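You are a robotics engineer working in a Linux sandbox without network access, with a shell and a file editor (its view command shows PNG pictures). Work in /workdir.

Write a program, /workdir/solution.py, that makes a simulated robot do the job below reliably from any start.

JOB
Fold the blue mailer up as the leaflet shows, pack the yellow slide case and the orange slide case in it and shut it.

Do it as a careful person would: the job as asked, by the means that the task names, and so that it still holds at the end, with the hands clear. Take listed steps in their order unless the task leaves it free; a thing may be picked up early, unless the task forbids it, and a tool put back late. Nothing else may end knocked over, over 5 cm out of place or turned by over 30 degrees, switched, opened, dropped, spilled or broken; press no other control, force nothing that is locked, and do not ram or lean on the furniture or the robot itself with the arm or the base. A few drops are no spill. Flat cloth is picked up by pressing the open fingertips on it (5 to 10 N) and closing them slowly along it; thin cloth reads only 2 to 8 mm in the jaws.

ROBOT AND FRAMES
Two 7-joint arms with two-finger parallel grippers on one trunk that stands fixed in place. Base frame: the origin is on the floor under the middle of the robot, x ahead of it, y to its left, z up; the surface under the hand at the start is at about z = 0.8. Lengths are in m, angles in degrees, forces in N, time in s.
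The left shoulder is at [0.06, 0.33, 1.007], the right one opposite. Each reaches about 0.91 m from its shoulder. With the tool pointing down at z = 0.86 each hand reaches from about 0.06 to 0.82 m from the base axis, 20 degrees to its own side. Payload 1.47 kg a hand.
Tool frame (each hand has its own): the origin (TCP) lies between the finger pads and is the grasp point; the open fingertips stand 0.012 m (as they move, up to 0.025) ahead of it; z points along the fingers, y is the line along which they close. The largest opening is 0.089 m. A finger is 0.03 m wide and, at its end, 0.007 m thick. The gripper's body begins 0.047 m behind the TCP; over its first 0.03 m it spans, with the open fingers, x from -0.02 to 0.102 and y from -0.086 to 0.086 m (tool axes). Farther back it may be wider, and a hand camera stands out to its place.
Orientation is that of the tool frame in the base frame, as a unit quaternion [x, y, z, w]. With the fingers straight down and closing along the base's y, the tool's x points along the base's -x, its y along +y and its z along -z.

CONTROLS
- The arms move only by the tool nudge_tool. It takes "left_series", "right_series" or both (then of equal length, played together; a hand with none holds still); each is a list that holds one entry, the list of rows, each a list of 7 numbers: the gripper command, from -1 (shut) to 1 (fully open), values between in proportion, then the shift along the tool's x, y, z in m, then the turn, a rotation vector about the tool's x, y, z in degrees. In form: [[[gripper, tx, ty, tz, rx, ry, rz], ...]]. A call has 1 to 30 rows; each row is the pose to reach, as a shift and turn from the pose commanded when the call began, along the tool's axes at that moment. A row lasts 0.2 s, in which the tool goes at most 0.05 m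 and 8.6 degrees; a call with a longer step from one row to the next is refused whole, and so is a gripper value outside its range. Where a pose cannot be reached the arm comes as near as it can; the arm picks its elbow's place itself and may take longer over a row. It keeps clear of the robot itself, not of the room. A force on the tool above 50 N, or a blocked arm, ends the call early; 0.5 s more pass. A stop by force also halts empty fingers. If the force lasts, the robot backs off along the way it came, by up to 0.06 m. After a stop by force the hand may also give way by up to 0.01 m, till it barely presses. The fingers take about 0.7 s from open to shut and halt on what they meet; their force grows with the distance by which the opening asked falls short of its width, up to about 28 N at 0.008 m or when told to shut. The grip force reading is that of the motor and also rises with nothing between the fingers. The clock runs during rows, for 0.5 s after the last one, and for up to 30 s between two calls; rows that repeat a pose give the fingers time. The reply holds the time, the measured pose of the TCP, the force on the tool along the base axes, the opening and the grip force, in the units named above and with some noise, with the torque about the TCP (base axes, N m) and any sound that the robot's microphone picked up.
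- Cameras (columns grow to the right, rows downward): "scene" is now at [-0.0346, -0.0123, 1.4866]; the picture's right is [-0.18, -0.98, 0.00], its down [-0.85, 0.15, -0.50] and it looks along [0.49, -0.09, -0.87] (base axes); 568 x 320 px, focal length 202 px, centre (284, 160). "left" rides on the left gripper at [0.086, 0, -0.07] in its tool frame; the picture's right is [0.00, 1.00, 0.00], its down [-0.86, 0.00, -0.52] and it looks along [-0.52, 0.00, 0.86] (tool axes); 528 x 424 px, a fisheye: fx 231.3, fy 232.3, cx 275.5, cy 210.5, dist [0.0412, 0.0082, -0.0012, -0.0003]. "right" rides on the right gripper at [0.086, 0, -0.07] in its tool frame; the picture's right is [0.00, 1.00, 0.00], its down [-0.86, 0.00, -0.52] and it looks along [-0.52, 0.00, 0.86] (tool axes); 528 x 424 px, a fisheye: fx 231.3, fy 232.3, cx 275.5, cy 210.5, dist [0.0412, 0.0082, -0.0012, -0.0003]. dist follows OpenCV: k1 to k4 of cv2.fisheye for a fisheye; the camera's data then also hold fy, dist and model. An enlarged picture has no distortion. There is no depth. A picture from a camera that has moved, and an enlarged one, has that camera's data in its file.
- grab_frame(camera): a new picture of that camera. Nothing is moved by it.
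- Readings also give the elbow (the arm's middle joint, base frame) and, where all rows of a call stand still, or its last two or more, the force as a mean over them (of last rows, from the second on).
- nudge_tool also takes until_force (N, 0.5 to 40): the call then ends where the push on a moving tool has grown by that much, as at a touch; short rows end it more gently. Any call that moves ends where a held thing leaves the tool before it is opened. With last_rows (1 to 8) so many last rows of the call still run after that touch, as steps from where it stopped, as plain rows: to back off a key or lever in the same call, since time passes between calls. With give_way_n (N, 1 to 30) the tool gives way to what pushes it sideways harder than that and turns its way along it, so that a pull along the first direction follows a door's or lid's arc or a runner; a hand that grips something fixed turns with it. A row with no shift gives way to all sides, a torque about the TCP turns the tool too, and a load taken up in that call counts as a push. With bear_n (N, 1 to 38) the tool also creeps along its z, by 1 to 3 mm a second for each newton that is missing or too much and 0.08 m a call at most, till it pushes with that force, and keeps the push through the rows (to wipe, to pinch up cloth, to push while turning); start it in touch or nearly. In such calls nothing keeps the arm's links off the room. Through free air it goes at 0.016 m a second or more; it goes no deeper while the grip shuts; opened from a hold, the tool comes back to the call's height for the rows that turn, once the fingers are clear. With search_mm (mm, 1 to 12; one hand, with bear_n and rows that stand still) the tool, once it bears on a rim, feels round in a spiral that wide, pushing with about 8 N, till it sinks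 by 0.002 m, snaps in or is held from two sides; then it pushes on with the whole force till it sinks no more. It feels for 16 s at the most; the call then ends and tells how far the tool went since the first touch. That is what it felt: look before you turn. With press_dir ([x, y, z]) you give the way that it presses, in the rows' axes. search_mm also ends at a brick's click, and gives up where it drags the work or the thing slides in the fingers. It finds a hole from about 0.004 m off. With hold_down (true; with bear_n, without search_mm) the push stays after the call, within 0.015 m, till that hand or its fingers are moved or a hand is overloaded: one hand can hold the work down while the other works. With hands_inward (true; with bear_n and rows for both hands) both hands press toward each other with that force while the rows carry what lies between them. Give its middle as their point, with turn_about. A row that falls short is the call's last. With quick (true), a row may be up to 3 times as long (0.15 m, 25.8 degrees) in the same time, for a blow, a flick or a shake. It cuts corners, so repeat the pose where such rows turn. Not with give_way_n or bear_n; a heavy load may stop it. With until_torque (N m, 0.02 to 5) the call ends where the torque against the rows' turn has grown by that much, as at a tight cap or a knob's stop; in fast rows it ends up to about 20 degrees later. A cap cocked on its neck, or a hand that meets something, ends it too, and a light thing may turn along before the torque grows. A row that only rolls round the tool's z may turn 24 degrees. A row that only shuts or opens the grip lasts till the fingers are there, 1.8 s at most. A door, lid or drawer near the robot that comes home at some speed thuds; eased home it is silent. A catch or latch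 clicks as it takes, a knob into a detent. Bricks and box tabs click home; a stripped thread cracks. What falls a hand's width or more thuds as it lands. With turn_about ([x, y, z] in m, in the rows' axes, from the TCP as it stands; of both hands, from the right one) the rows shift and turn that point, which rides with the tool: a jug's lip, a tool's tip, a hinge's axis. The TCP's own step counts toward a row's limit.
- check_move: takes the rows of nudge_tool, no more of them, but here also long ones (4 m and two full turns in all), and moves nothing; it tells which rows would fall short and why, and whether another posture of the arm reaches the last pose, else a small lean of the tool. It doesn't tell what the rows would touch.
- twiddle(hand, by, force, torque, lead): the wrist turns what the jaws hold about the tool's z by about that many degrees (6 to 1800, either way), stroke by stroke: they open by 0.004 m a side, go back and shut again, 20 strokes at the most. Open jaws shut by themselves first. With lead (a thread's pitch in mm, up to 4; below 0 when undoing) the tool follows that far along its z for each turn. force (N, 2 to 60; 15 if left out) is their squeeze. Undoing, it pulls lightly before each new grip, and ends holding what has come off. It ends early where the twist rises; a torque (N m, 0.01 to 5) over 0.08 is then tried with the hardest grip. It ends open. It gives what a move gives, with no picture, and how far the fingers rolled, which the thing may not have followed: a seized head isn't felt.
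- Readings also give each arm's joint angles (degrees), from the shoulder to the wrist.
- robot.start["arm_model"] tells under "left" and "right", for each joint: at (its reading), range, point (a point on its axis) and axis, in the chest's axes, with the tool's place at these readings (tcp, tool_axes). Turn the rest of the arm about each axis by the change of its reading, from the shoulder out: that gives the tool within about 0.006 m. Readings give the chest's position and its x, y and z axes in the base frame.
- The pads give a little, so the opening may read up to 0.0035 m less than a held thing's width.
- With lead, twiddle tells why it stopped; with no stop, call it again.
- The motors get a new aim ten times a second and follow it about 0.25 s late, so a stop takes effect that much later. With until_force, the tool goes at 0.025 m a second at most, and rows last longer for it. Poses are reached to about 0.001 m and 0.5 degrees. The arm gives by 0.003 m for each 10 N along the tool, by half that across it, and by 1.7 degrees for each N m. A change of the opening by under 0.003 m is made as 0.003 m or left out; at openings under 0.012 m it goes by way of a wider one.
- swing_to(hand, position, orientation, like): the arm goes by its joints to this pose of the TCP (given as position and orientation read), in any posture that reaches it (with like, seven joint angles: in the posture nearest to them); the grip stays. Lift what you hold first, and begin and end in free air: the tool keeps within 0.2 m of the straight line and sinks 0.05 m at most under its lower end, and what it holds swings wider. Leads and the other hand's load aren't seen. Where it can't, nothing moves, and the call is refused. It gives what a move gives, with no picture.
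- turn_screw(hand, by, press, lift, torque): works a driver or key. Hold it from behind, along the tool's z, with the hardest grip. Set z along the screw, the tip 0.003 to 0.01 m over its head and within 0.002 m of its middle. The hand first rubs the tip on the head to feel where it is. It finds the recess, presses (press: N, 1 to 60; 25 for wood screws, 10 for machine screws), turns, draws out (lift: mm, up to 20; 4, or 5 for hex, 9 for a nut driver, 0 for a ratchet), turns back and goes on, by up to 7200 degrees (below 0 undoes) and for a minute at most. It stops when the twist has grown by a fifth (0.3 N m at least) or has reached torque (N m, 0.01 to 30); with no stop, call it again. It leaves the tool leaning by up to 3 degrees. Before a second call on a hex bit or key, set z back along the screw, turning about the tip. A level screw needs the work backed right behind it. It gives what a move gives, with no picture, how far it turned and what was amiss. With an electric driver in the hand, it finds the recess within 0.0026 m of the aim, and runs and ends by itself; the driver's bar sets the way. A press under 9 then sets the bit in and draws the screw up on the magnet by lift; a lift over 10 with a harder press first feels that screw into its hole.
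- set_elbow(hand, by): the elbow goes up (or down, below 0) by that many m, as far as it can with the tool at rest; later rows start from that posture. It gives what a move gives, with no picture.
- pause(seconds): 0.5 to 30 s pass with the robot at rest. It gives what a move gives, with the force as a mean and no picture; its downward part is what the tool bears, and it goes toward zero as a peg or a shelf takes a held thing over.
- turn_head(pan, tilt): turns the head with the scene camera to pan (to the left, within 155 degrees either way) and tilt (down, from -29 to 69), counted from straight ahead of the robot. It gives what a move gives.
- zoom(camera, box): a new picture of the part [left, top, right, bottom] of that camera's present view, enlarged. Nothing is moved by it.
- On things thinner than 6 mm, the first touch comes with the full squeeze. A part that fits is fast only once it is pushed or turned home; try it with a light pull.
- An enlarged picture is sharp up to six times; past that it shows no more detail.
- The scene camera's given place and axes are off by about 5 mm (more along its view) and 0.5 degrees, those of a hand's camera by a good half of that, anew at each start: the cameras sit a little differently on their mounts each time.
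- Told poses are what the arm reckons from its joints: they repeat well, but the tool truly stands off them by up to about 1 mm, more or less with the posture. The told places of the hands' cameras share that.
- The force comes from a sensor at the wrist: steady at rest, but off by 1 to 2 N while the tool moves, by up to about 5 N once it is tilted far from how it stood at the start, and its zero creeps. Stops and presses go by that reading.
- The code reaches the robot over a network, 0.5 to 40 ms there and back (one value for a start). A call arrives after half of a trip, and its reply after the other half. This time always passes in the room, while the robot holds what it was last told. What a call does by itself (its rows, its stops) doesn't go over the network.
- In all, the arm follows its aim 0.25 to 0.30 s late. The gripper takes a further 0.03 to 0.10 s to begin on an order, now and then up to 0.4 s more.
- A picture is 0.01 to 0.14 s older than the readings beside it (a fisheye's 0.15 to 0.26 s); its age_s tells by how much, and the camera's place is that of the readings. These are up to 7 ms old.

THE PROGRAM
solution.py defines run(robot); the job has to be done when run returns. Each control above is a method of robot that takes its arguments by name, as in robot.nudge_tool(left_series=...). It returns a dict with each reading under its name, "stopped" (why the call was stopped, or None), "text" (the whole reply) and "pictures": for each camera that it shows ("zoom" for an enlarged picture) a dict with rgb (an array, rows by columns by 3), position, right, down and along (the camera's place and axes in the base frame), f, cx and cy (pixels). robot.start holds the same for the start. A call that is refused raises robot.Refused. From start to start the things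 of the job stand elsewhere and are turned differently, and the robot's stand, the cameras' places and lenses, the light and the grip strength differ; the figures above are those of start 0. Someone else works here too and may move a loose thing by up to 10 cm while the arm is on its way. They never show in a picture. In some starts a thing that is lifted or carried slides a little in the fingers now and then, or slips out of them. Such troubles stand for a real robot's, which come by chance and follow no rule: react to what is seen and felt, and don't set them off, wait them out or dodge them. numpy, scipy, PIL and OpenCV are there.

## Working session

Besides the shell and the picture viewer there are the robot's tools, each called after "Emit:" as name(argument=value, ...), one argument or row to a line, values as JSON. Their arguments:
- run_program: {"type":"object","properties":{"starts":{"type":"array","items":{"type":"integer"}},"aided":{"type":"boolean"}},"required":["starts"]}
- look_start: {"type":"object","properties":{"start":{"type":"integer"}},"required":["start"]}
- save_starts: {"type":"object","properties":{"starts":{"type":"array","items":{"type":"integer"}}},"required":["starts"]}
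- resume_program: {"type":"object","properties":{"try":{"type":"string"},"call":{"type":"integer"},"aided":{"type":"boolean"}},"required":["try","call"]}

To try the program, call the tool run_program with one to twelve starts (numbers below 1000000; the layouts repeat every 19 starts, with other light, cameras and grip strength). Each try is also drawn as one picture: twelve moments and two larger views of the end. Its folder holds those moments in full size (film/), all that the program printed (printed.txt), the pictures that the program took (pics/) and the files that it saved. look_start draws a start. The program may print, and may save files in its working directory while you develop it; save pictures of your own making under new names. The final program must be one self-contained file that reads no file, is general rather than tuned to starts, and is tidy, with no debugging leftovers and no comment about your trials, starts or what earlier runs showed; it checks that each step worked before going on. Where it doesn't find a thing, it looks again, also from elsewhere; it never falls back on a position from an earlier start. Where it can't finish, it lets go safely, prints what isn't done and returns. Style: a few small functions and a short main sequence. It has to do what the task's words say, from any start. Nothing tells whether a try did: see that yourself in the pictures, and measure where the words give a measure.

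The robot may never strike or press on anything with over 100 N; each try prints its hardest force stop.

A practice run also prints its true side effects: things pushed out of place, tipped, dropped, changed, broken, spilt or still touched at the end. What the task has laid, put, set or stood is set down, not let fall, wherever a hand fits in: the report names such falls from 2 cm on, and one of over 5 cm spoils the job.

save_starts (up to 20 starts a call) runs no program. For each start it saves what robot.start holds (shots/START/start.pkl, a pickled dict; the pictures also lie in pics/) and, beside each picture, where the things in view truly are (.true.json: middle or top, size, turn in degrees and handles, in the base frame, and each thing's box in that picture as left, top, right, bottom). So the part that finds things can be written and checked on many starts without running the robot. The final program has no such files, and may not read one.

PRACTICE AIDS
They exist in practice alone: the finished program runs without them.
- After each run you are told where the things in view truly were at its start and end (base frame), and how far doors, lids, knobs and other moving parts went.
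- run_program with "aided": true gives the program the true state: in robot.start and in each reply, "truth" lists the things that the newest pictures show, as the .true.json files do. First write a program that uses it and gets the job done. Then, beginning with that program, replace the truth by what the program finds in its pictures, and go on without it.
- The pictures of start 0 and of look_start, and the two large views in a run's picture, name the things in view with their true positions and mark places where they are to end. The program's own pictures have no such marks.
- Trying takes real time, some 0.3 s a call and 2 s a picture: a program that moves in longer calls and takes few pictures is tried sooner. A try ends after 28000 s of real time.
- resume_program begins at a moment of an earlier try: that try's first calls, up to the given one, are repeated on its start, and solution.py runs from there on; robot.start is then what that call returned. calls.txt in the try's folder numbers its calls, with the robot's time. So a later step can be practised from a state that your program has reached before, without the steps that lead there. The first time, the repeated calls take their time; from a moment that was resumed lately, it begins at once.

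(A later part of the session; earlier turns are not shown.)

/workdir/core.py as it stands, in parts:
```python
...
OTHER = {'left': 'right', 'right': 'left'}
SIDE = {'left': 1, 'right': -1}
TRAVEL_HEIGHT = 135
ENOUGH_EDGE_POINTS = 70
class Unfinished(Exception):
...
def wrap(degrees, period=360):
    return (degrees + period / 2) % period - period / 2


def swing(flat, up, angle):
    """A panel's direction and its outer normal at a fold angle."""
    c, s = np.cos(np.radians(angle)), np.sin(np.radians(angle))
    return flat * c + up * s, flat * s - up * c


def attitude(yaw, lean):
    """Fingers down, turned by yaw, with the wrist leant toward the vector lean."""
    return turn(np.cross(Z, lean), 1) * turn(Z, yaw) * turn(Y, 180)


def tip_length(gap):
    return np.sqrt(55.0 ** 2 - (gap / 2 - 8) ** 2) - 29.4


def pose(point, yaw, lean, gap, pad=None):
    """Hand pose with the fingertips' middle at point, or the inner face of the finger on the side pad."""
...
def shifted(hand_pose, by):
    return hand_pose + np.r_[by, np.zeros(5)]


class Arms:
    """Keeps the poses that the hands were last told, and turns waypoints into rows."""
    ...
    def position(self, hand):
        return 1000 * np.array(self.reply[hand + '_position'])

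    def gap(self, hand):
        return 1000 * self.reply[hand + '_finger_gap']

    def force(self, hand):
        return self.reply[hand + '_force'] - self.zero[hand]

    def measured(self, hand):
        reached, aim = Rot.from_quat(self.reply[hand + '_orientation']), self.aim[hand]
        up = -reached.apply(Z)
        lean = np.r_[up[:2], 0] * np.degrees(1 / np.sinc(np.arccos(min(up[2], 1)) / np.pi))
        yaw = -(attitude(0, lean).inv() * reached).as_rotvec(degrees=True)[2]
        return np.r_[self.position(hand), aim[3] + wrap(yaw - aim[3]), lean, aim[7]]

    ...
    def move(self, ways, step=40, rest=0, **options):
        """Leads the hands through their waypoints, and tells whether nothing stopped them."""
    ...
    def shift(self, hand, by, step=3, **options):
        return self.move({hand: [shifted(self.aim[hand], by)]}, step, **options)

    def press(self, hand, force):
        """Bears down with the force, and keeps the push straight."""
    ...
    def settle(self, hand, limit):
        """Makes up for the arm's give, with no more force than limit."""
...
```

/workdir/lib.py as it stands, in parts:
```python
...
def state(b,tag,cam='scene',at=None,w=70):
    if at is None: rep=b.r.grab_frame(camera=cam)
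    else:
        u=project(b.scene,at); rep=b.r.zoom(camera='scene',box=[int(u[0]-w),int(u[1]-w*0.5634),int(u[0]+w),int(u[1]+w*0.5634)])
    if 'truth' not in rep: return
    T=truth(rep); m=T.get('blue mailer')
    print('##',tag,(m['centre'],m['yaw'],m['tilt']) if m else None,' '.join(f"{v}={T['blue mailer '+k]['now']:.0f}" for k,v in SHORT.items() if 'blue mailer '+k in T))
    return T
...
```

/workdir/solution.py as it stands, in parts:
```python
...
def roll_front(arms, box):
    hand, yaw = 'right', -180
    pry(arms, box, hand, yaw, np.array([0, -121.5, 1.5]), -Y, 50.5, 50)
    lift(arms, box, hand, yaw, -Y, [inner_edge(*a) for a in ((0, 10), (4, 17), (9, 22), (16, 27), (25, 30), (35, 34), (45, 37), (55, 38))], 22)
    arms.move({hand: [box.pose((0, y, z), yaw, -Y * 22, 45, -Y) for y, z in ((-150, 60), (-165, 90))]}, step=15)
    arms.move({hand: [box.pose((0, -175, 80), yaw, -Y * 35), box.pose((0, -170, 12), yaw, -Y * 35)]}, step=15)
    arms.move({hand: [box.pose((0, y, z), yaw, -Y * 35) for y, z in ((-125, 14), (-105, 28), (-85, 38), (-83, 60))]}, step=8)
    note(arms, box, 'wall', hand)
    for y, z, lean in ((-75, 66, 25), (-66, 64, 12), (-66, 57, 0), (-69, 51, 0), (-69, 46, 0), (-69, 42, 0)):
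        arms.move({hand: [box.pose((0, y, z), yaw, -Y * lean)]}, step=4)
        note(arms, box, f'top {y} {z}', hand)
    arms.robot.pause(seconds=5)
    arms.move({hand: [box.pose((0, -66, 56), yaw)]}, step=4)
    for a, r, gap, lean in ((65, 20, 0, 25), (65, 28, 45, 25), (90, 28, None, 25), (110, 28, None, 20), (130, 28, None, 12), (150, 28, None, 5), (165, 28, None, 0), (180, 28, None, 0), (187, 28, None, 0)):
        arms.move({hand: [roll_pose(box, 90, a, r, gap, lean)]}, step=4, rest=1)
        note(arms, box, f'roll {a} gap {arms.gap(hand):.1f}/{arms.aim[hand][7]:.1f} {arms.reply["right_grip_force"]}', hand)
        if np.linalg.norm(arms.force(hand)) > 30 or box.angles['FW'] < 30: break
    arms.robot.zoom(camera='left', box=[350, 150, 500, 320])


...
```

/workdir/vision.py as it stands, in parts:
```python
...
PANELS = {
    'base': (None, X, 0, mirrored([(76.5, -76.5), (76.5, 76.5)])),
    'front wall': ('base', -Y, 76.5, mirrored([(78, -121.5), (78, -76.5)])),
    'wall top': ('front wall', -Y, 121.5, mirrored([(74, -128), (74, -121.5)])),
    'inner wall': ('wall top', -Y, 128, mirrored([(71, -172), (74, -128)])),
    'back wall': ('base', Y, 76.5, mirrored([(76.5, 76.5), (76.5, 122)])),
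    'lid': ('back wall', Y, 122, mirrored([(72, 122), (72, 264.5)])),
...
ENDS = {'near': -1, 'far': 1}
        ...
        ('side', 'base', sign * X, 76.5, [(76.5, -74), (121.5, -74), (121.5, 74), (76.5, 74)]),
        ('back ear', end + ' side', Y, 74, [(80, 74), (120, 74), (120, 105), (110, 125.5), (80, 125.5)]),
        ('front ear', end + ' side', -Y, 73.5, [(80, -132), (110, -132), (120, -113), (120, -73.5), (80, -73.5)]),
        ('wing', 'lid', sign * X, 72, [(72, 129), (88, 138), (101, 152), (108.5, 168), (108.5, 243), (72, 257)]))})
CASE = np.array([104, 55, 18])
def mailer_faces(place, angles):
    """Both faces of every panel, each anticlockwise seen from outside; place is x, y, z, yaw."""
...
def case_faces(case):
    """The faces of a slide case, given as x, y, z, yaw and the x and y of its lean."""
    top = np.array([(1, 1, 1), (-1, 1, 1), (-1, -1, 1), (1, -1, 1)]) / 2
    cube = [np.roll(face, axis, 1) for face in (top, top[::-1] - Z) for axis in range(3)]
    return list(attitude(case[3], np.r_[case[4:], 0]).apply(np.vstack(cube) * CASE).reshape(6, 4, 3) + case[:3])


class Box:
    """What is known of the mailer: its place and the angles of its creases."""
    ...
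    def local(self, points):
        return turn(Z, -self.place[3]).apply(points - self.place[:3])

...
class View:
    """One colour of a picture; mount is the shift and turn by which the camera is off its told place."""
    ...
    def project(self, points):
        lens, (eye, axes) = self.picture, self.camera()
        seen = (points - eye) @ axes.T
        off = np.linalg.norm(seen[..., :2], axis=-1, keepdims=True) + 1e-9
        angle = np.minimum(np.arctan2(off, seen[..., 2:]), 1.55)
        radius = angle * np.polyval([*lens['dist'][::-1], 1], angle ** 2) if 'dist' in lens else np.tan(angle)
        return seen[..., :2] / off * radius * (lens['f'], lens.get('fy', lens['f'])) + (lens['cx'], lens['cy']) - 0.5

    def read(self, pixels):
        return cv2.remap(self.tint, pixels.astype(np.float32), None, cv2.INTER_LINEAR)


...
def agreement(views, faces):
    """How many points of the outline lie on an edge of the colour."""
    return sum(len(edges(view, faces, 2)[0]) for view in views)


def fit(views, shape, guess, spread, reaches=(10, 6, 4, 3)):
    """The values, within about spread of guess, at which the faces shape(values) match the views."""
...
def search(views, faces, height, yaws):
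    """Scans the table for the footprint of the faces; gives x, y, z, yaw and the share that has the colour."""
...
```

```bash
cd /workdir && cat > steps.py <<'E'
# ---------------------------------------------------------------- moves that the steps share

def travel(arms, box, goals):
    """Takes the hands up, across and down to their goals in free air, and zeroes their forces there."""
    tops = {hand: max(box.place[2] + TRAVEL_HEIGHT, goal[2]) for hand, goal in goals.items()}
    free = arms.move({hand: [shifted(arms.aim[hand], Z * max(0, tops[hand] - arms.aim[hand][2])),
                             shifted(goal, Z * (tops[hand] - goal[2]))] for hand, goal in goals.items()}, rest=1)
    for hand in goals:
        if (abs(arms.measured(hand) - arms.aim[hand]) > (2, 2, 2, 0.8, 0.8, 0.8, 1, 1)).any():
            arms.aim[hand] = arms.measured(hand)
    if not (free and arms.move({hand: [goal] for hand, goal in goals.items()}, 30, rest=1)):
        raise Unfinished('a hand is blocked on its way')
    arms.zero.update({hand: np.array(arms.reply[hand + '_force']) for hand in goals})


def lookout(box, hand, y):
    return box.pose((0, y, 110), 270 * SIDE[hand], gap=45)


def inspect(arms, box, hand, y, expected):
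    """Surveys the mailer from above y, after creases were folded to about the expected angles."""
    travel(arms, box, {hand: lookout(box, hand, y)})
    box.angles.update(expected)
    survey(arms, box, *expected)


def ease_off(arms, hand):
    arms.move({hand: [shifted(arms.measured(hand), 8 * Z)]}, 5)


def hold(arms, box, hand, y, lean, force, watch):
    """Pins the mailer down at y with shut fingers, while the other hand looks on from above watch."""
    def at(height):
        return box.pose((0, y, height + 6 * np.sin(np.radians(lean))), 180 * SIDE[hand], lean * SIDE[hand] * Y)
    for _ in range(3):
        travel(arms, box, {hand: at(110), OTHER[hand]: lookout(box, OTHER[hand], watch)})
        survey(arms, box)
        travel(arms, box, {hand: at(6)})
        arms.press(hand, force)
        survey(arms, box)
        if np.linalg.norm(arms.position(hand) - at(3)[:3]) < 15:
            return
        ease_off(arms, hand)
    raise Unfinished('the mailer does not stay under the holding hand')


def pry(arms, box, hand, yaw, hinge, flat, length):
    """Bends a flat panel up by the friction of a pad on its edge, so that the edge stays off the board."""
    def at(angle, inward, height):
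        along, normal = swing(flat, Z, angle)
        return box.pose(hinge + (length - inward) * along + 1.5 * normal + height * Z, yaw, 5 * flat, 45, flat)
    outward = box.way(flat)
    travel(arms, box, {hand: at(0, -7, 8)})
    for _ in range(2):
        arms.move({hand: [at(0, -7, -2.5)]}, 4)
        floor, push = min(2, arms.position(hand)[2] - at(0, -7, 0)[2]) - 1.2, 5.5
        arms.move({hand: [at(0, push, floor)]}, 3)
        while arms.force(hand) @ outward < 13 and push < 13:
            push += min(4, (14.5 - arms.force(hand) @ outward) / 1.6)
            arms.move({hand: [at(0, push, floor)]}, 3)
        arms.move({hand: [at(angle, push, floor) for angle in np.linspace(4, 48, 7)]})
        caught = arms.force(hand) @ outward > 3
        arms.move({hand: [shifted(arms.aim[hand], 10 * outward), at(24, -7, 0), at(0, -7, 6)]}, 8)
        if caught:
            return True
    return False


def fold(arms, box, name, y, watch, peak, dwell, wanted):
    """With the left hand, folds a flat panel over to peak, till it springs back to no less than wanted."""
    _, flat, crease, corners = PANELS[name]
    hinge, length = crease * flat + (0, y, 1.5), max(np.array(corners) @ flat[:2]) - crease
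    yaw = 270 if flat[0] else 180

    def at(angle):
        along, normal = swing(flat, Z, angle)
        lean, edge = np.interp(angle, (80, 150), (5, 25)), hinge + length * along + 1.5 * normal
        if angle < 84:
            point = edge - min(8, edge[2] - 1.5) * Z - np.interp(angle, (50, 84), (3, 0)) * flat
        else:
            point = edge - 8 * along + 6 * max(0, np.sin(np.radians(angle + lean - 180))) * normal
        return box.pose(point, yaw, lean * flat, 45, flat)
    for _ in range(5):
        start = max(12, box.angles[name] - 25)
        if box.angles[name] > 25:
            travel(arms, box, {'left': shifted(at(start), 7 * box.way(flat))})
            peak, dwell = peak + 5, dwell * 1.5
        elif not pry(arms, box, 'left', yaw, hinge, flat, length):
            inspect(arms, box, 'left', watch, {name: 5})
            continue
        arms.move({'left': [at(angle) for angle in np.linspace(start, peak, int((peak - start) / 9))]}, 10)
        arms.settle('left', 17)
        arms.robot.pause(seconds=min(dwell, 30))
        arms.move({'left': [at(angle) for angle in np.linspace(peak - 10, 0.4 * peak, 6)]})
        inspect(arms, box, 'left', watch, {name: wanted})
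        if box.angles[name] >= wanted:
            return
    if box.angles[name] < wanted - 12:
        raise Unfinished(f'the {name} does not stay folded')


# ---------------------------------------------------------------- the blank

def find_blank(arms, box):
    """Finds the blank, feels its height, and learns from its outline how the hand cameras sit."""
    def shape(values):
        arms.mount['left'][:], arms.mount['right'][:] = values[4:10], values[10:]
        return mailer_faces(values[:4], {})
    spread = np.r_[10, 10, 10, 3, np.tile(np.repeat((3, 0.3), 3), 2)]
    for attempt in range(3):
        views = look(arms, 'blue', arms.mount)
        place, share = search(views, mailer_faces(np.zeros(4), {}), box.place[2], range(-30, 31, 3))
        if share < 0.7:
            travel(arms, box, {h: box.pose((-60, SIDE[h] * (200 + 100 * attempt), 300), 0, gap=45) for h in OTHER})
            continue
        box.place, views = place, views[:2]
        for yaw in (90, 180, 270):
            travel(arms, box, {h: box.pose((0, 60 + 170 * SIDE[h], 110), yaw * SIDE[h], gap=45) for h in OTHER})
            views += look(arms, 'blue')
        values = fit(views, shape, np.r_[place, np.zeros(12)], spread, (20, 12, 6, 3))
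        if min(agreement([view], shape(values)) for view in views[2:]) < ENOUGH_EDGE_POINTS:
            continue
        box.place = values[:4]
        travel(arms, box, {'right': box.pose((0, -40, 13), -270)})
        if arms.shift('right', -22 * Z, 1.5, until_force=3):
            continue
        values[2], spread[2] = arms.position('right')[2] - tip_length(0) - 3, 0
        values[4:] = 0
        values = fit(views, shape, values, spread, (14, 8, 4, 3))
        shape(values)
        box.place = values[:4]
        return
    raise Unfinished('the blank is not to be found')


def make_room(arms, box):
    """Draws the blank away from a case that lies where a finger has to go."""
    lane = np.stack(np.mgrid[-25:26:2, -202:-177:2, 18:19], -1).reshape(-1, 3)
    for _ in range(2):
        inspect(arms, box, 'right', -110, {})
        views = look(arms, 'yellow', ['right']) + look(arms, 'orange', ['right'])
        if all((view.read(view.project(box.at(lane))[None]) > 0.25).mean() < 0.03 for view in views):
            return
        hold(arms, box, 'right', -40, 30, 8, 150)
        arms.shift('right', box.way(26 * Y), 5)
        box.place[:3] += box.way(21 * Y)
        ease_off(arms, 'right')


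def fold_sides(arms, box):
    hold(arms, box, 'right', -40, 35, 32, 130)
    for end in ENDS:
        fold(arms, box, end + ' side', 30, 130, 149, 12, 82)


def fold_ear(arms, box, hand, name):
    """Leads shut fingers round the crease of an ear, which stands on its edge."""
    sign, flat = ENDS[name.split()[0]], PANELS[name][1]

    def at(angle):
        along, normal = swing(flat, -sign * X, angle)
        finger = max(abs(normal[:2]) @ (6, 15), abs(normal[:2]) @ (12.5, 8))
        return box.pose((77.5 * sign, 0, 10) + 74 * flat + 34 * along + (1.5 + finger) * normal, 270 * SIDE[hand])
    start, peak = box.angles[name] - 25, 150 if box.angles[name] < 40 else 162
    travel(arms, box, {hand: at(start)})
    arms.move({hand: [at(angle) for angle in np.linspace(start + 10, peak, 16)]})
    arms.robot.pause(seconds=4)
    arms.move({hand: [at(angle) for angle in np.linspace(peak - 15, 55, 5)]})


def fold_ears(arms, box, hand, part):
    for _ in range(4):
        ears = [name for name in PANELS if part in name and box.angles[name] < 70]
        if not ears:
            return
        for name in ears:
            fold_ear(arms, box, hand, name)
        inspect(arms, box, hand, 120 * SIDE[hand], dict.fromkeys(ears, 85))
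    raise Unfinished(f'a {part} does not stay in')


def turn_ears_in(arms, box):
    box.angles.update({name: -17 for name in PANELS if 'ear' in name})
    fold_ears(arms, box, 'left', 'back ear')
    ease_off(arms, 'right')
    hold(arms, box, 'left', 48, 35, 32, -120)
    fold_ears(arms, box, 'right', 'front ear')


# ---------------------------------------------------------------- the front wall

def front_pose(box, y, z, lean, gap=0, pad=None):
    """The right hand on the mailer's middle line, its wrist leant toward the front."""
    return box.pose((0, y, z), -180, -lean * Y, gap, pad)


def raise_front(arms, box):
    """Lifts the front wall by the edge of the inner wall, then pushes it upright from below."""
    def at(wall, knee, inward=6.2):
        _, y, z = (0, -76.5, 1.5) + 48 * swing(-Y, Z, wall)[0] + 47.5 * swing(-Y, Z, wall + knee)[0]
        return front_pose(box, y + inward, max(z - 9, 2.7), 22, 45, -Y)
    arc = ((0, 10), (4, 17), (9, 22), (16, 27), (25, 30), (35, 34), (45, 37), (55, 38))
    for _ in range(5):
        if pry(arms, box, 'right', -180, np.array([0, -121.5, 1.5]), -Y, 50.5):
            arms.move({'right': [at(0, 10, -4)] + [at(*angles) for angles in arc]}, 8)
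            arms.move({'right': [front_pose(box, y, z, 22, 45, -Y) for y, z in ((-150, 60), (-165, 90))]}, 15)
        inspect(arms, box, 'right', -120, {'front wall': 28, 'inner wall': 15})
        if box.angles['front wall'] > 18:
            break
    else:
        raise Unfinished('the front wall does not come up')
    travel(arms, box, {'right': front_pose(box, -172, 12, 35)})
    arms.move({'right': [front_pose(box, y, z, 35) for y, z in ((-125, 14), (-105, 28), (-85, 38), (-83, 60))]}, 8)


def crease_top(arms, box):
    """Goes over the upright front wall and presses the wall top flat on the ears."""
    way = ((-75, 66, 25), (-66, 64, 12), (-66, 57, 0), (-68, 50, 0))
    arms.move({'right': [front_pose(box, *point) for point in way]}, 3)
    arms.settle('right', 20)
    arms.robot.pause(seconds=4)
    arms.move({'right': [front_pose(box, -66, 56, 0)]}, 4)


def roll_pose(box, angle, lean, gap=None, along=28):
    """The right hand astride the front wall, its inner finger on the inner wall, which is rolled over by angle."""
    down, normal = swing(-Y, Z, 90 + angle)
    across, up = swing(Y, Z, lean)[0], swing(Y, Z, lean + 90)[0]
    finger = max(0, -6 * across @ normal, -(12.5 * across + 8 * up) @ normal)
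    _, y, z = (0, -76.5, 46.5) + 6.5 * swing(-Y, Z, 90 + angle / 2)[0] + along * down + (1.5 + finger) * normal
    return front_pose(box, y, z, lean, (y + 78) / across[1] if gap is None else gap, Y)


def pinch_pose(box, gap, z, lean):
    """The right hand leant inward, its outer pad on the front wall's upper edge."""
    return front_pose(box, -78 + max(gap, 12) / 2 - (47 - z) * np.tan(np.radians(lean)), z, -lean, gap)


def lock_front(arms, box):
    """Rolls the inner wall in; a slanting pinch lifts its tabs over the base, and they drop into their slots."""
    arms.move({'right': [roll_pose(box, 65, 25, 0, 20), roll_pose(box, 65, 25, 45)]}, 4, rest=2)
    arms.move({'right': [roll_pose(box, *stage) for stage in ((90, 25), (110, 20), (130, 12), (145, 5))]}, 3)
    arms.clicks = 0
    for attempt in range(4):
        for stage in ((24, 27, 8), (19, 27, 13), (14, 28, 13), (9, 29, 8), (5, 29, 8), (5, 25, 6), (9, 23, 5), (12, 22, 5)):
            arms.move({'right': [pinch_pose(box, *stage)]}, 3, rest=1)
        if arms.clicks >= 2:
            break
    arms.move({'right': [front_pose(box, -72, 24, 0, 30)]}, 4, rest=2)
    inspect(arms, box, 'right', -120, {'front wall': 89, 'wall top': 81, 'inner wall': 98})
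    if box.angles['front wall'] < 78:
        raise Unfinished('the tabs are not in their slots')


def fold_front(arms, box):
    raise_front(arms, box)
    crease_top(arms, box)
    lock_front(arms, box)


# ---------------------------------------------------------------- the lid

def crease_lid(arms, box):
    """Folds the wings square, and the tuck only half way: its spring is what keeps the lid shut."""
    ease_off(arms, 'left')
    hold(arms, box, 'right', 168, 30, 32, 290)
    for end in ENDS:
        fold(arms, box, end + ' wing', 226, 290, 176, 6, 90)
    fold(arms, box, 'tuck', 0, 290, 92, 0.5, 33)


def raise_back(arms, box):
    """Wedges a slanting finger under the lid and pushes lid and back wall upright."""
    def at(y, z):
        return box.pose((0, y, z), 180, 45 * Y)
    for _ in range(3):
        ease_off(arms, 'right')
        hold(arms, box, 'right', -25, 12, 20, 290)
        travel(arms, box, {'left': at(315, 6)})
        arms.move({'left': [at(278, 5), at(268, 10), at(254, 13)]}, 6)
        wedge = [(67.5, -24.5) + 187 * swing(Y, Z, angle)[0][1:] for angle in (20, 30, 40, 50)]
        push = [(76.5, 1.5) + radius * swing(Y, Z, angle)[0][1:] for radius, angle in ((130, 58), (100, 75), (85, 90))]
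        arms.move({'left': [at(*point) for point in wedge + push]}, 12)
        arms.robot.pause(seconds=4)
        arms.move({'left': [at(120, 70), at(200, 55)]}, 15)
        box.angles.update({'back wall': 48, 'lid': 3})
        survey(arms, box, 'back wall', 'lid')
        if box.angles['back wall'] + box.angles['lid'] > 35:
            return ease_off(arms, 'right')
        arms.move({'left': [at(330, 30)]})
    raise Unfinished('the back wall does not come up')


def lid_pose(box, opening, wall=90):
    """The left hand astride the lid's crease: one finger behind the back wall, one on the lid, open by opening."""
    lean = min(45, opening + 13)
    (along, normal), across = swing(Y, Z, 180 - opening), swing(-Y, Z, lean)[0]
    point = (0, 76.5, 1.5) + 45.5 * swing(Y, Z, wall)[0] + 52 * along + (1.5 + max(0, -6 * across @ normal)) * normal
    return box.pose(point, 180, lean * Y, max(55, (point[1] - 78) / across[1]), -Y)


def fence_pose(box, y, z, lean=0):
    """The right hand with the narrow sides of its fingers toward the mailer, their corners at y, z."""
    return box.pose((0, y, z) - 15 * swing(Y, Z, lean)[0], -270, -lean * Y, 40)


def shut(arms, box):
    """The left hand lowers the lid; the right one braces the front wall, then leads the tuck in behind it."""
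    for _ in range(3):
        inspect(arms, box, 'right', -120, {})
        travel(arms, box, {'right': fence_pose(box, -88, 40, 40)})
        arms.move({'right': [fence_pose(box, -78.5, 40, 40)], 'left': [lid_pose(box, 135, 45)]}, 10, rest=2)
        stages = ((115, 62), (100, 78), (88, 88), (70,), (55,), (40,), (30,), (22,))
        arms.move({'left': [lid_pose(box, *stage) for stage in stages]}, 6)
        arms.move({'right': [fence_pose(box, *point) for point in ((-95, 42, 40), (-106, 60, 20), (-102, 76))]}, 10)
        arc = [(-57, 89.5) + 36.5 * swing(-Y, -Z, angle - 22)[0][1:] for angle in (45, 60, 75, 90, 100)]
        arms.move({'right': [fence_pose(box, *point) for point in arc]}, 3)
        arms.move({'right': [fence_pose(box, -66, 51)], 'left': [lid_pose(box, 16), lid_pose(box, 10)]}, 2)
        arms.move({'right': [fence_pose(box, -90, 55)]}, 4)
        arms.move({'left': [lid_pose(box, 4), lid_pose(box, -2)]}, 2)
        arms.robot.pause(seconds=8)
        arms.move({'left': [shifted(arms.aim['left'], box.way(way)) for way in ((0, 8, 10), (0, 120, 40))]}, 8)
        inspect(arms, box, 'right', -120, {'lid': 92, 'back wall': 88})
        if box.angles['back wall'] > 80 and box.angles['back wall'] + box.angles['lid'] > 176:
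            return
    raise Unfinished('the lid does not stay shut')


# ---------------------------------------------------------------- the slide cases

def grasp_pose(case, height, gap):
    """The right hand across the case, with the tips of the shut grip at height over its middle."""
    yaw, lean = wrap(case[3], 180) - 180, np.r_[case[4:], 0]
    return np.r_[pose(case[:3] - height * attitude(yaw, lean).apply(Z), yaw, lean, CASE[1])[:7], gap]


def fit_case(views, guess):
    """The case's pose near guess, or None if one of the views does not bear it out."""
    case = fit(views, case_faces, guess, np.array([10, 10, 8, 8, 10, 10]), (16, 10, 6, 4, 3))
    return case if min(agreement([view], case_faces(case)) for view in views) > 30 else None


def find_case(arms, box, colour):
    """Looks for a slide case from one place after another, and measures it from two sides."""
    for x, y in ((0, -250), (0, -250), (0, -120), (-40, -400), (60, -300), (0, -250)):
        travel(arms, box, {'right': box.pose((x, y, 170), -180, gap=72)})
        views = look(arms, colour, ['right'])
        spot, share = search(views, case_faces(np.zeros(6)), box.place[2] + 14, range(0, 180, 6))
        if share > 0.55:
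            guess = np.r_[spot - (0, 0, 7, 0), 0, 0]
            travel(arms, box, {'right': grasp_pose(guess, 70, 72)})
            case = fit_case(views + look(arms, colour, ['right']), guess)
            if case is not None:
                return case
    raise Unfinished(f'the {colour} slide case is not to be found')


def holds_case(arms):
    return abs(arms.gap('right') - CASE[1]) < 5 and arms.reply['right_grip_force'] > 8


def pick(arms, box, case):
    """Takes the case by the upper half of its sides, which leaves room for the fingers in the mailer."""
    arms.move({'right': [grasp_pose(case, 45, 72), grasp_pose(case, 16, 72)]}, 15)
    if arms.move({'right': [grasp_pose(case, -1, 72)]}, 5, until_force=8):
        arms.move({'right': [grasp_pose(case, -1, 47)]}, rest=3)
    if not holds_case(arms):
        arms.move({'right': [np.r_[arms.aim['right'][:7], 72]]}, rest=2)
        return False
    level = np.r_[case[:2], box.place[2] + 63, case[3], 0, 0]
    arms.move({'right': [grasp_pose(case, 15, 47), grasp_pose(level, -1, 47)]}, 12)
    return holds_case(arms)


def place(arms, box, y):
    """Carries the case just over the front wall and sets it down at y; tells whether it came all the way."""
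    def at(y, z, gap=47):
        return np.r_[box.pose((0, y, z), -180, gap=CASE[1])[:7], gap]
    arms.move({'right': [at(-120, 62), at(-24, 62)]}, 25)
    if y > 0:
        arms.move({'right': [at(-20, 35), at(y, 25)]}, 12)
    if holds_case(arms):
        arms.move({'right': [at(y, 9.5)]}, 5, until_force=8)
    arrived = holds_case(arms)
    arms.move({'right': [np.r_[arms.aim['right'][:7], 60]]}, rest=3)
    arms.shift('right', 25 * Z, 10)
    return arrived


def lies_packed(arms, box, colour, y):
    """Whether the case lies flat at y in the mailer, clear of where the wings and the tuck go."""
    guess = np.r_[box.at((0, y, 12)), box.place[3], 0, 0]
    travel(arms, box, {'right': box.pose((0, 0, 110), -180, gap=72)})
    case = fit_case(look(arms, colour, ['right']), guess)
    return case is not None and (abs(box.local(np.vstack(case_faces(case))) - (0, y, 12)) < (63, 35, 18)).all()


def pack(arms, box, colour, y):
    for _ in range(6):
        inspect(arms, box, 'right', -120, {})
        if pick(arms, box, find_case(arms, box, colour)) and place(arms, box, y) and lies_packed(arms, box, colour, y):
            return
    raise Unfinished(f'the {colour} slide case does not lie flat in the mailer')


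def withdraw(arms, box):
    """Sets down a case that is still held, and takes the hands clear."""
    if holds_case(arms):
        arms.shift('right', Z * (box.place[2] - arms.aim['right'][2]), 5, until_force=6)
    arms.move({hand: [np.r_[arms.measured(hand)[:7], arms.gap(hand) + 8]] for hand in OTHER}, rest=2)
    arms.move({hand: [shifted(arms.aim[hand], (0, 0, 40)), shifted(arms.aim[hand], (0, 50 * SIDE[hand], 90))]
               for hand in OTHER}, 20)
E
cat > main.py <<'E'
# ---------------------------------------------------------------- the job

STEPS = [('find the blank', find_blank),
         ('make room for the fingers', make_room),
         ('fold the sides up', fold_sides),
         ('turn the ears in', turn_ears_in),
         ('roll and lock the front wall', fold_front),
         ('fold the wings and the tuck', crease_lid),
         ('raise the back wall', raise_back),
         ('pack the yellow slide case', lambda arms, box: pack(arms, box, 'yellow', 41)),
         ('pack the orange slide case', lambda arms, box: pack(arms, box, 'orange', -24)),
         ('shut the lid', shut)]


def run(robot):
    arms, box = Arms(robot), Box()
    for number, (_, step) in enumerate(STEPS):
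        try:
            step(arms, box)
        except (Unfinished, robot.Refused) as reason:
            print(f'Stopped: {reason}. Not done:', ', '.join(title for title, _ in STEPS[number:]))
            break
    withdraw(arms, box)
E
cat > dbg.py <<'E'
# ======== debug layer
import pickle, time, functools
NAMES={'right side':'far side','left side':'near side','right back ear':'far back ear','left back ear':'near back ear','right front ear':'far front ear','left front ear':'near front ear','front wall':'front wall','wall top':'wall top','inner wall':'inner wall','back wall':'back wall','lid':'lid','right lid wing':'far wing','left lid wing':'near wing','lid flap':'tuck'}
SH=lambda n:''.join(w[0] for w in n.split()).upper() if ' ' in n else n[:3].upper()
SH=lambda n,f=SH:'FRW' if n=='front wall' else f(n)
G={'T':{},'last':{},'n':0,'pics':[]}
_log=open('log.txt','w')
def log(*a): print(*a,file=_log,flush=True)
def both(*a): print(*a); log(*a)
def truth(rep):
    t=rep.get('truth') or []; t=t['things'] if isinstance(t,dict) else t
    return {a['name']:a for a in t}
def true_state():
    T=G['T']; m=T.get('blue mailer')
    return (np.r_[1000*np.array(m['centre'][:2]),815,m['yaw']] if m else None),{v:T['blue mailer '+k]['now'] for k,v in NAMES.items() if 'blue mailer '+k in T}
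def look(arms, colour, cameras=OTHER):
    V=[]; G['T']={}
    for c in cameras:
        r=arms.robot.grab_frame(camera=c); G['T'].update(truth(r)); V.append(View(r['pictures'][c], colour, arms.mount[c]))
    G['views']=V
    return V
def peek(arms,tag=''):
    if not AIDED(arms): return
    look(arms,'blue'); p,a=true_state()
    ch=' '.join(f'{SH(k)}={v:.0f}' for k,v in a.items() if abs(v-G['last'].get(k,0))>0.9); G['last'].update({k:v for k,v in a.items() if abs(v-G['last'].get(k,0))>0.9})
    log('      peek',tag,None if p is None else p[[0,1,3]].round(),ch)
AIDED=lambda arms:'truth' in arms.robot.start
_survey=survey
def survey(arms,box,*creases):
    before=(box.place.copy(),dict(box.angles)); t=time.process_time()
    try: _survey(arms,box,*creases)
    finally:
        p,a=true_state(); G['n']+=1
        pickle.dump(dict(views=[(v.picture,v.mount.copy()) for v in G['views']],before=before,creases=creases,place=p,angles=a,t=arms.reply['t']),open(f"sv{G['n']:02d}.pkl",'wb')) if SAVE else None
        n=[agreement([v],mailer_faces(box.place,box.angles)) for v in G['views']]
        s=' '.join(f"{SH(k)}={v:.0f}"+(f"/{a[k]:.0f}" if k in a else '') for k,v in box.angles.items() if k in creases or (k in a and abs(a[k]-v)>6))
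        log(f"   sv{G['n']} t={arms.reply['t']:.0f}",n,(box.place if p is None else box.place-p)[[0,1,3]].round(1),s,f'{time.process_time()-t:.1f}s')
        G['last'].update(a)
_fit_case=fit_case
def fit_case(views,guess):
    c=_fit_case(views,guess); G['n']+=1
    T={k:v for k,v in G['T'].items() if 'slide case' in k}
    pickle.dump(dict(views=[(v.picture,v.mount.copy()) for v in views],guess=guess,truth=T),open(f"cs{G['n']:02d}.pkl",'wb')) if SAVE else None
    s=''
    if c is not None:
        s=f'{c.round(1)} {[agreement([v],case_faces(c)) for v in views]}'
        if T:
            t=min(T.values(),key=lambda t:np.linalg.norm(1000*np.array(t['centre'])-c[:3])); s+=f" err {(c[:3]-1000*np.array(t['centre'])).round(1)} {wrap(c[3]-t['yaw'],180):.1f} tilt {t['tilt']}"
    log(f"   cs{G['n']}",s or 'None')
    return c
_move=Arms.move
def _logged(self,ways,*a,**k):
    import sys
    ok=_move(self,ways,*a,**k); f=sys._getframe(1)
    while f.f_code.co_name in('shift',): f=f.f_back
    name=f.f_code.co_name
    with open('state.txt','a') as o: o.write(repr((self.reply['t'],dict(aim={h:v.tolist() for h,v in self.aim.items()},zero={h:v.tolist() for h,v in self.zero.items()},mount={h:v.tolist() for h,v in self.mount.items()},place=G['box'].place.tolist(),angles={k:float(v) for k,v in G['box'].angles.items()})))+'\n')
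    err={h:self.position(h)-self.aim[h][:3] for h in ways}
    if name!='travel' or max(np.linalg.norm(e) for e in err.values())>2.5:
        log(f"    {self.reply['t']:.1f} {name}",*[f"{h[0]} e=%.1f,%.1f,%.1f F=%.1f,%.1f,%.1f g={self.gap(h):.1f}/{self.reply[h+'_grip_force']:.0f}"%(*err[h],*self.force(h)) for h in ways],'' if ok else 'STOP')
    for line in self.reply['text'].split('\n'):
        if line.split(':')[0] not in ('t','chest position','chest axes','head pan, tilt') and not line.startswith(('left','right','truth')): log('    TEXT',line[:200])
    if name in PEEK: peek(self)
    return ok
Arms.move=_logged
def run(robot):
    arms,box=Arms(robot),Box(); G['box']=box
    if STATE:
        for k in ('aim','zero','mount'): setattr(arms,k,{h:np.array(v) for h,v in STATE[k].items()})
        box.place,box.angles=np.array(STATE['place']),STATE['angles']
    for title,step in (CUSTOM or STEPS[FIRST:LAST]):
        log('==',title,arms.reply['t'])
        try: step(arms,box)
        except (Unfinished,robot.Refused) as reason:
            both('FAILED',title,arms.reply['t'],reason); break
        if step is find_blank: log('mount',arms.mount['left'].round(2),arms.mount['right'].round(2),box.place.round(1))
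    else: both('all done',arms.reply['t'])
    if LAST>=10 and not CUSTOM: withdraw(arms,box)
E
cat > mk.py <<'E'
"""mk.py final | mk.py [first=N] [last=N] [at=TRY/CALL] [peek=a,b] [save=1] [custom=file]"""
import sys,glob
parts=[open(f).read().strip()+'\n' for f in ('core.py','vision.py','steps.py','main.py')]
src='\n\n'.join(parts)
if sys.argv[1:]!=['final']:
    o=dict(a.split('=') for a in sys.argv[1:]); state=None
    if 'at' in o:
        n,call=o['at'].split('/'); d=glob.glob(f'runs/{int(n):03d}_*')[0]
        t=[float(l.split()[1]) for l in open(d+'/calls.txt') if l.split()[0]==call][0]
        a=[x for x in map(eval,open(d+'/state.txt')) if x[0]<=t+0.06][-1]; print(d,t,a[0]); state=a[1]
    src+=f"\n\nSTATE={state!r}\nFIRST,LAST,SAVE,PEEK,CUSTOM={o.get('first',0)},{o.get('last',10)},{o.get('save',1)},{o.get('peek','').split(',')!r},None\n"+open('dbg.py').read()
    if 'custom' in o: src+=open(o['custom']).read()
open('solution.py','w').write(src)
E
python mk.py peek=lock_front,crease_top && python -c "import ast;ast.parse(open('solution.py').read())"
```

```text
(no output)
```

Emit:
run_program(
  starts=[18],
  aided=true,
)

```text
start 18: the program ran to its end; ended at 300 s after 173 calls; force stops 0; side effects: none; picture: runs/032_start18/film.png
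truly, at the start (base frame, m): blue mailer middle [0.48, 0.168, 0.816], turned 0.0 degrees; yellow slide case middle [0.425, -0.156, 0.82], turned -180.0 degrees; blue mailer inside top [0.48, 0.17, 0.818], turned 0.0 degrees; orange slide case middle [0.542, -0.073, 0.824], turned 58.0 degrees; blue mailer left back ear middle [0.381, 0.267, 0.816], turned to 0.0 degrees (shut 90.0, open 0.0); blue mailer left side middle [0.381, 0.168, 0.816], turned to 0.0 degrees (shut 90.0, open 0.0); blue mailer back wall middle [0.48, 0.268, 0.816], turned to -0.0 degrees (shut 90.0, open 0.0); packing board middle [0.48, 0.195, 0.807], turned -90.0 degrees; blue mailer left lid wing middle [0.391, 0.365, 0.816], turned to 0.0 degrees (shut 90.0, open 0.0); blue mailer lid middle [0.48, 0.362, 0.816], turned to 0.0 degrees (shut 90.0, open 0.0); blue mailer inner wall middle [0.48, 0.018, 0.816], turned to 0.0 degrees (shut 90.0, open 0.0); blue mailer left front ear middle [0.381, 0.067, 0.816], turned to -0.0 degrees (shut 90.0, open 0.0); blue mailer right back ear middle [0.579, 0.267, 0.816], turned to 0.0 degrees (shut 90.0, open 0.0); blue mailer front wall middle [0.48, 0.069, 0.816], turned to -0.0 degrees (shut 90.0, open 0.0); blue mailer wall top middle [0.48, 0.043, 0.816], turned to 0.0 degrees (shut 90.0, open 0.0); blue mailer right side middle [0.579, 0.169, 0.816], turned to 0.0 degrees (shut 90.0, open 0.0)
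truly, at the end (base frame, m): blue mailer middle [0.481, 0.169, 0.816], turned 0.0 degrees; yellow slide case middle [0.425, -0.158, 0.819], turned -180.0 degrees; blue mailer inside top [0.481, 0.17, 0.818], turned 0.0 degrees; orange slide case middle [0.542, -0.073, 0.824], turned 58.0 degrees; blue mailer right back ear middle [0.535, 0.243, 0.842], turned to 87.5 degrees (shut 90.0, open 0.0); blue mailer left back ear middle [0.425, 0.245, 0.843], turned to 83.9 degrees (shut 90.0, open 0.0); blue mailer back wall middle [0.481, 0.268, 0.817], turned to 0.0 degrees (shut 90.0, open 0.0); blue mailer lid middle [0.482, 0.362, 0.817], turned to -0.0 degrees (shut 90.0, open 0.0); packing board middle [0.48, 0.195, 0.807], turned -90.0 degrees; blue mailer right side middle [0.56, 0.168, 0.839], turned to 82.0 degrees (shut 90.0, open 0.0); blue mailer right lid wing middle [0.571, 0.364, 0.817], turned to 0.0 degrees (shut 90.0, open 0.0); blue mailer left side middle [0.4, 0.169, 0.839], turned to 78.8 degrees (shut 90.0, open 0.0); blue mailer left lid wing middle [0.392, 0.365, 0.817], turned to 0.0 degrees (shut 90.0, open 0.0); blue mailer lid flap middle [0.482, 0.451, 0.816], turned to 0.0 degrees (shut 90.0, open 0.0); blue mailer left front ear middle [0.427, 0.098, 0.844], turned to 94.0 degrees (shut 90.0, open 0.0); blue mailer right front ear middle [0.532, 0.093, 0.843], turned to 85.6 degrees (shut 90.0, open 0.0)
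truly, parts that move: blue mailer left back ear turns from 90 (shut) to 0 (open) degrees: 0 at the start, -20.3 to 146.5 on the way, 83.9 at the end; blue mailer left side turns from 90 (shut) to 0 (open) degrees: 0 at the start, 0 to 143.2 on the way, 78.8 at the end; blue mailer back wall turns from 90 (shut) to 0 (open) degrees: -0 at the start, -0 to -0 on the way, 0 at the end; blue mailer left lid wing turns from 90 (shut) to 0 (open) degrees: 0 at the start, 0 to 0 on the way, 0 at the end; blue mailer lid turns from 90 (shut) to 0 (open) degrees: 0 at the start, 0 to 0 on the way, -0 at the end; blue mailer inner wall turns from 90 (shut) to 0 (open) degrees: 0 at the start, 0 to 0 on the way, -0 at the end; blue mailer left front ear turns from 90 (shut) to 0 (open) degrees: -0 at the start, -20.3 to 158.2 on the way, 94 at the end; blue mailer right back ear turns from 90 (shut) to 0 (open) degrees: 0 at the start, -24.5 to 148.7 on the way, 87.5 at the end
FAILED turn the ears in 296.0 a front ear does not stay in
```

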